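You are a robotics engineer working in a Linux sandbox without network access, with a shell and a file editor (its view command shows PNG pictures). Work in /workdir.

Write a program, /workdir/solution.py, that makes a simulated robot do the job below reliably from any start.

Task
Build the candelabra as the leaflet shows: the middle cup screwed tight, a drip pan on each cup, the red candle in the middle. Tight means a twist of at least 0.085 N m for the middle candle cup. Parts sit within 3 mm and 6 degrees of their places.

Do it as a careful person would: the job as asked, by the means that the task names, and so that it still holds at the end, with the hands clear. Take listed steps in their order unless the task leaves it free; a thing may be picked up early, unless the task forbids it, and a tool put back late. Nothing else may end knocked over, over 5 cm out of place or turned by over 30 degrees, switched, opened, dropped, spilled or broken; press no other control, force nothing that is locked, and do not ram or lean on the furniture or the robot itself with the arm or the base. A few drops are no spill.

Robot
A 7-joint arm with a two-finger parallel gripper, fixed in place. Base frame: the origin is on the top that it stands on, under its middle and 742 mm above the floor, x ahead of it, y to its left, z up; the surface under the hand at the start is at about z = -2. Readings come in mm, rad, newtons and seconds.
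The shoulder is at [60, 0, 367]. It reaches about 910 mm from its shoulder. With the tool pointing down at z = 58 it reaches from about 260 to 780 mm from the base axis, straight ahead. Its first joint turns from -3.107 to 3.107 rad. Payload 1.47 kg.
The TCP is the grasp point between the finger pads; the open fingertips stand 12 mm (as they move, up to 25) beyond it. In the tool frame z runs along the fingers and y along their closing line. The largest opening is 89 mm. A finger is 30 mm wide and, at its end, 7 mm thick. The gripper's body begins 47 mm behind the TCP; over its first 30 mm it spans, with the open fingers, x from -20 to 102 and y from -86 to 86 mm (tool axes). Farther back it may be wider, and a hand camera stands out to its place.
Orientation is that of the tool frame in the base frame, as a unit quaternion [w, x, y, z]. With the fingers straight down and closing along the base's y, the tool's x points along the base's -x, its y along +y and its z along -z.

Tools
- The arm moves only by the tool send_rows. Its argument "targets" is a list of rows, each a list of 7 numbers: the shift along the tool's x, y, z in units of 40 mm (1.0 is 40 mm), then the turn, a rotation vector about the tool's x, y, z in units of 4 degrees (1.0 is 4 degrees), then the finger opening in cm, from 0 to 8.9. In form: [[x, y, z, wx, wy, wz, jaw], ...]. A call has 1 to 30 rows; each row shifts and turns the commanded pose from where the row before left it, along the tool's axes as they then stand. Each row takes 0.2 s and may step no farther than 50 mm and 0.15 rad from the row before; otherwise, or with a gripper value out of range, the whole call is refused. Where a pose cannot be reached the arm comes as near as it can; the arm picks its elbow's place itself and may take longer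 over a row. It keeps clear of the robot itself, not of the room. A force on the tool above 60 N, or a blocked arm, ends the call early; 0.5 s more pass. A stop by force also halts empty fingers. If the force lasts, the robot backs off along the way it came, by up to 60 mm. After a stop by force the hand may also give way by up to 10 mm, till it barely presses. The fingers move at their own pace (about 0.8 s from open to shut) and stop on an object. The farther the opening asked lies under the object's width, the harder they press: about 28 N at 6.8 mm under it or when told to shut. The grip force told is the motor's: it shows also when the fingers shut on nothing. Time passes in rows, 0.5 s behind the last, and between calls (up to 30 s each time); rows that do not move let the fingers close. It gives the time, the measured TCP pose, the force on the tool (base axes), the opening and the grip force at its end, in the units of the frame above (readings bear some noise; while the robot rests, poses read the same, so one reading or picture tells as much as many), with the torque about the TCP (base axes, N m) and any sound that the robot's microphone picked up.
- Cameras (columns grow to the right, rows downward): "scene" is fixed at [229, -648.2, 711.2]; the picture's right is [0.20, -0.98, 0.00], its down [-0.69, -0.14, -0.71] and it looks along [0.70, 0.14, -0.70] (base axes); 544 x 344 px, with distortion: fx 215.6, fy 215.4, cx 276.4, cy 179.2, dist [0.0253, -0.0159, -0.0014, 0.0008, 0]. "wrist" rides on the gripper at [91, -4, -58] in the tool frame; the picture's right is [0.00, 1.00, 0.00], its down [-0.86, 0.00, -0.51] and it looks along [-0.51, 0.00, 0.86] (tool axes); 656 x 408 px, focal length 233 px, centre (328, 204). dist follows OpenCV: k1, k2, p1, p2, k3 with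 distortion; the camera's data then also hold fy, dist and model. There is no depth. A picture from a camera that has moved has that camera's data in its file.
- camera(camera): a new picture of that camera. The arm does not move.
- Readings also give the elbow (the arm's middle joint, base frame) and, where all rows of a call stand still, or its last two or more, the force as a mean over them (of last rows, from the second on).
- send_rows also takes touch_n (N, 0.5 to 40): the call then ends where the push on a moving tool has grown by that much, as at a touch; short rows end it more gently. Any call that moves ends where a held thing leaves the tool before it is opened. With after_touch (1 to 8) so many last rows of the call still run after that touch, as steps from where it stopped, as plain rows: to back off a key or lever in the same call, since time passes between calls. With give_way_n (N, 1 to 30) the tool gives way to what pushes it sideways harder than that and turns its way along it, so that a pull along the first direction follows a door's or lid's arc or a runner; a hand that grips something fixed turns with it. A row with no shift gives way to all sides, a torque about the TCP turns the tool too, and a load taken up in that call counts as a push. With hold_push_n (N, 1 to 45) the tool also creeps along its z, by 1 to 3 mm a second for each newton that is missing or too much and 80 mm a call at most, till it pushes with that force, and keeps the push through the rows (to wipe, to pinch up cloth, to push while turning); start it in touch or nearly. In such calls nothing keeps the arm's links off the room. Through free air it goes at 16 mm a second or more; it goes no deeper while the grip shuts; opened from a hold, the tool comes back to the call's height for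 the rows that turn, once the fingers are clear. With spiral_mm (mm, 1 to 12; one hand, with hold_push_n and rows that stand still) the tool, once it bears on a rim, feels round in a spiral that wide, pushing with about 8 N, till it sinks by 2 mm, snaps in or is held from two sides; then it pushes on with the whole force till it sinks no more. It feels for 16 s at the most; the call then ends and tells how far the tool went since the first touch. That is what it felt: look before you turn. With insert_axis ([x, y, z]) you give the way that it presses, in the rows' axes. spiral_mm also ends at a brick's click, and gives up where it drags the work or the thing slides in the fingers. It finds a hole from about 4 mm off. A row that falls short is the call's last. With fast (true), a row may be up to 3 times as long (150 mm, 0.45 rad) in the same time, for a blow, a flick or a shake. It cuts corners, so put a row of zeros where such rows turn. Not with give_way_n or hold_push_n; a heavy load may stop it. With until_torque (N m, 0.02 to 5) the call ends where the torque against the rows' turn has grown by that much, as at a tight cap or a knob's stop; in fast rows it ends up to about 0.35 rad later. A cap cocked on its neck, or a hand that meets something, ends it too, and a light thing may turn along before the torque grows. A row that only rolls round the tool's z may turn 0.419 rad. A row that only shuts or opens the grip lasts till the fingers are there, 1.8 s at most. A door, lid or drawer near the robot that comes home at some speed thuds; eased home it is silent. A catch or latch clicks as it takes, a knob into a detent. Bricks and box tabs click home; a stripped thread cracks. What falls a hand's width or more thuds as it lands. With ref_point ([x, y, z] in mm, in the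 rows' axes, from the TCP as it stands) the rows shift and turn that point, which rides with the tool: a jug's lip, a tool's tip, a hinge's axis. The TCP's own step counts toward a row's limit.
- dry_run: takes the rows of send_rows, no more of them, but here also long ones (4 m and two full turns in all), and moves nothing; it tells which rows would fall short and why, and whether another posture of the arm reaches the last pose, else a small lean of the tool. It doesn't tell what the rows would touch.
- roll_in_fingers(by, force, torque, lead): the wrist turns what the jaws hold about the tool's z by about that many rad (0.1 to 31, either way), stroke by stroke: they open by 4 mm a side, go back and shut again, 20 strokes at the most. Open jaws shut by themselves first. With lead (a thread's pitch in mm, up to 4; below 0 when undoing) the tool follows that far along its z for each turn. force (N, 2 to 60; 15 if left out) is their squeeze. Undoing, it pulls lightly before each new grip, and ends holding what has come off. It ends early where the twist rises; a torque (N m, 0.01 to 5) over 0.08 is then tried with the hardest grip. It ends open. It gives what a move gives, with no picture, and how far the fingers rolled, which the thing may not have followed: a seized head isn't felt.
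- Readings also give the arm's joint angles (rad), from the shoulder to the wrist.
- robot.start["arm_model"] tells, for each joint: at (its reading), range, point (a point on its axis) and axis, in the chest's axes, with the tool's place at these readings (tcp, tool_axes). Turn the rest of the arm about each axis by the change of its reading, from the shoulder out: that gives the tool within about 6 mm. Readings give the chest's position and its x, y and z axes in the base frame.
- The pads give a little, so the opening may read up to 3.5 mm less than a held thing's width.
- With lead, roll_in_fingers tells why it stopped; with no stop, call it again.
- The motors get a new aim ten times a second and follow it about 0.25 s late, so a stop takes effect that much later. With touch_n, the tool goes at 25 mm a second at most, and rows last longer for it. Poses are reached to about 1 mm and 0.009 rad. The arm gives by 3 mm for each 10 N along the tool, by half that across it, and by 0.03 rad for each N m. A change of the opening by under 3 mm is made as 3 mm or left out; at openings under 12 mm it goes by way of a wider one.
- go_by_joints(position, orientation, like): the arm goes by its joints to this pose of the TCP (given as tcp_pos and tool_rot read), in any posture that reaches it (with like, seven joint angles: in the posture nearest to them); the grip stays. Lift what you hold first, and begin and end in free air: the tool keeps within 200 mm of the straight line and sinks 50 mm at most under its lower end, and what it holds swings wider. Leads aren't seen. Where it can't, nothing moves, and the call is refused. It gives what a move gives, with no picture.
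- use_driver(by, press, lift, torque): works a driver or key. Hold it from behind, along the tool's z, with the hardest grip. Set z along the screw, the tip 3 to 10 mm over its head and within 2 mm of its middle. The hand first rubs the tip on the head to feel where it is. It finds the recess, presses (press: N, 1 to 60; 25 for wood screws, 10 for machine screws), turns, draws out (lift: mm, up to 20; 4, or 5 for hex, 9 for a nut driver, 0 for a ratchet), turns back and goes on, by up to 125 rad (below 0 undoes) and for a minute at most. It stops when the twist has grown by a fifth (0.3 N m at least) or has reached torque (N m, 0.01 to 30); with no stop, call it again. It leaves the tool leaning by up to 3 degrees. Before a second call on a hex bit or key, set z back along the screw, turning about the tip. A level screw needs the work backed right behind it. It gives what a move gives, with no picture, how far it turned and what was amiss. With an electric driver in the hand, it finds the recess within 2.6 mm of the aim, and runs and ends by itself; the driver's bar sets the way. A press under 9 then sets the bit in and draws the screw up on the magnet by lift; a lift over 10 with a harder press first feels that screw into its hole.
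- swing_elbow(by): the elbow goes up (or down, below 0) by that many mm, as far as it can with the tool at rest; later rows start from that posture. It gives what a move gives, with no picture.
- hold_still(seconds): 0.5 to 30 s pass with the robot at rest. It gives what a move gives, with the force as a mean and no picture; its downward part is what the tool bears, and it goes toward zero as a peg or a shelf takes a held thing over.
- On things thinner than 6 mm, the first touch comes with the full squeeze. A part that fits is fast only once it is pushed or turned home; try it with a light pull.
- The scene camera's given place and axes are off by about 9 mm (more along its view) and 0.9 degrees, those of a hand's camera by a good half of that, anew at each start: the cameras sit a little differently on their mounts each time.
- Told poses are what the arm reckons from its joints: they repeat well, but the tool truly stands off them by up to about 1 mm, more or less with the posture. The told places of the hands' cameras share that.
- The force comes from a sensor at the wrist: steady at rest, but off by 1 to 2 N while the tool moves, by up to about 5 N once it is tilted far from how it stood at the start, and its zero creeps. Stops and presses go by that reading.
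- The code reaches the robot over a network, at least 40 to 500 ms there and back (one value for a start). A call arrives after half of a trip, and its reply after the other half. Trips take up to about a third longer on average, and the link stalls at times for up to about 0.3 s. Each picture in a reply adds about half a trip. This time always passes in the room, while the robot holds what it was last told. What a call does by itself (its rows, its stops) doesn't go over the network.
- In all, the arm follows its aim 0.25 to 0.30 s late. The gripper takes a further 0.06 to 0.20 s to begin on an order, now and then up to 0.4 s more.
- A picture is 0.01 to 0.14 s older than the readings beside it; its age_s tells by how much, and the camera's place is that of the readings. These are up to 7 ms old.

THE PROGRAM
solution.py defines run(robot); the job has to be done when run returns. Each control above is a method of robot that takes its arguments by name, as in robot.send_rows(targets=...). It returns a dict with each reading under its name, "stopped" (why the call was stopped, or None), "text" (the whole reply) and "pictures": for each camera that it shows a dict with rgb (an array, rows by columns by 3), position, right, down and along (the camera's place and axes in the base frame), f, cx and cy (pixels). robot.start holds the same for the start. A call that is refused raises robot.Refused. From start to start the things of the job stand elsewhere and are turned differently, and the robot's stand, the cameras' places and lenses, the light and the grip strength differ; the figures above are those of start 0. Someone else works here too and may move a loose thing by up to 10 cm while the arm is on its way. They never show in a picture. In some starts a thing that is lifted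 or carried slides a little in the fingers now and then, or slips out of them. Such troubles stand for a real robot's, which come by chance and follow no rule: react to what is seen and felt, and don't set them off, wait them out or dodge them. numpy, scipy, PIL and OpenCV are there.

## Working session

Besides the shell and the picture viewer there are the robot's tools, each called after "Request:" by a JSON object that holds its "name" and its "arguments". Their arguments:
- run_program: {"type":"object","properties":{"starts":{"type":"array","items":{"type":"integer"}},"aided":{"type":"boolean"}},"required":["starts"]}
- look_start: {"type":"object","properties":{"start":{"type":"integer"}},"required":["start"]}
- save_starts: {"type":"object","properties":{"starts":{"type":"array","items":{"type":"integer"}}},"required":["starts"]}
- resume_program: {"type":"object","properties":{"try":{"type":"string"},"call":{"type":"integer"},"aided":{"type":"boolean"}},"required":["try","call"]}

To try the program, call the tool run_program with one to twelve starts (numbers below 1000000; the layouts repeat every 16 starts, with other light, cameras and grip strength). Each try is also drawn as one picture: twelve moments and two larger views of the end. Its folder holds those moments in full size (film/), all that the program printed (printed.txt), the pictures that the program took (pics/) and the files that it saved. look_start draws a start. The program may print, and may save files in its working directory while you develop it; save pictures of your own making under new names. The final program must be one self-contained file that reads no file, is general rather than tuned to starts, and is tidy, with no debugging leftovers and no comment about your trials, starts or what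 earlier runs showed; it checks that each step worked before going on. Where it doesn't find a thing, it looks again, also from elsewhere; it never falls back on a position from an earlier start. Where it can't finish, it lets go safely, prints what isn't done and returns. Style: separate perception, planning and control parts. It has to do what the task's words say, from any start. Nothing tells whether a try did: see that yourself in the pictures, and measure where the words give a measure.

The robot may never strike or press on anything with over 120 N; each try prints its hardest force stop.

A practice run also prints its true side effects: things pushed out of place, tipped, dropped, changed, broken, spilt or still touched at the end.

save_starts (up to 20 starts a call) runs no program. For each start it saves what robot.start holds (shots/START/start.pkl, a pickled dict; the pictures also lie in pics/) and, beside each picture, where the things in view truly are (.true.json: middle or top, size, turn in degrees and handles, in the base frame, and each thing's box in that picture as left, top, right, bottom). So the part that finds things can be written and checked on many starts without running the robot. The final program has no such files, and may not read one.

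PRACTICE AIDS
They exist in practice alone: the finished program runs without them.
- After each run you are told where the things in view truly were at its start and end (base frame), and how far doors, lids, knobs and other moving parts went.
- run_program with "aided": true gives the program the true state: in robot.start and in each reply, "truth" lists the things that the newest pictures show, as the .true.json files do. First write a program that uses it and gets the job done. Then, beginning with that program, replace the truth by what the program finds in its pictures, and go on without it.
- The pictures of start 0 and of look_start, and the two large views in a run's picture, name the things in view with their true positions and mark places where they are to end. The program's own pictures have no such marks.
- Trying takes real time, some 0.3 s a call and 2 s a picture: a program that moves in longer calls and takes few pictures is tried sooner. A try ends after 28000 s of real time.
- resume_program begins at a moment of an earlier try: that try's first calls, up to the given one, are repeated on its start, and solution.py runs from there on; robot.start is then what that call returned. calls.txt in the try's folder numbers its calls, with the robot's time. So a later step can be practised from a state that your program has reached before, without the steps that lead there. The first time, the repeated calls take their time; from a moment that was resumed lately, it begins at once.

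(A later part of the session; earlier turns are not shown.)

View /workdir/runs/050_start117/film.png

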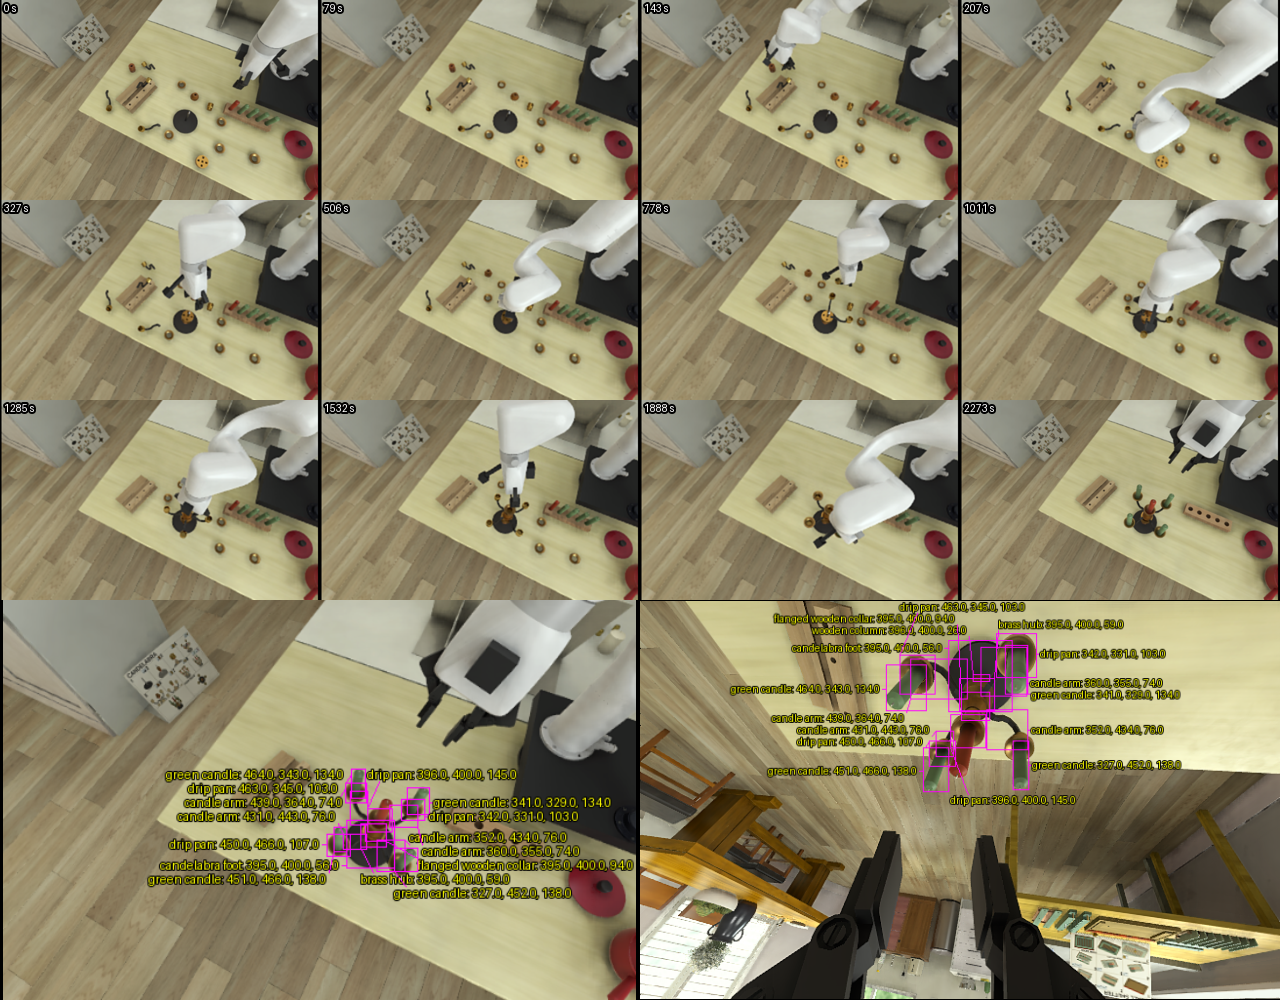

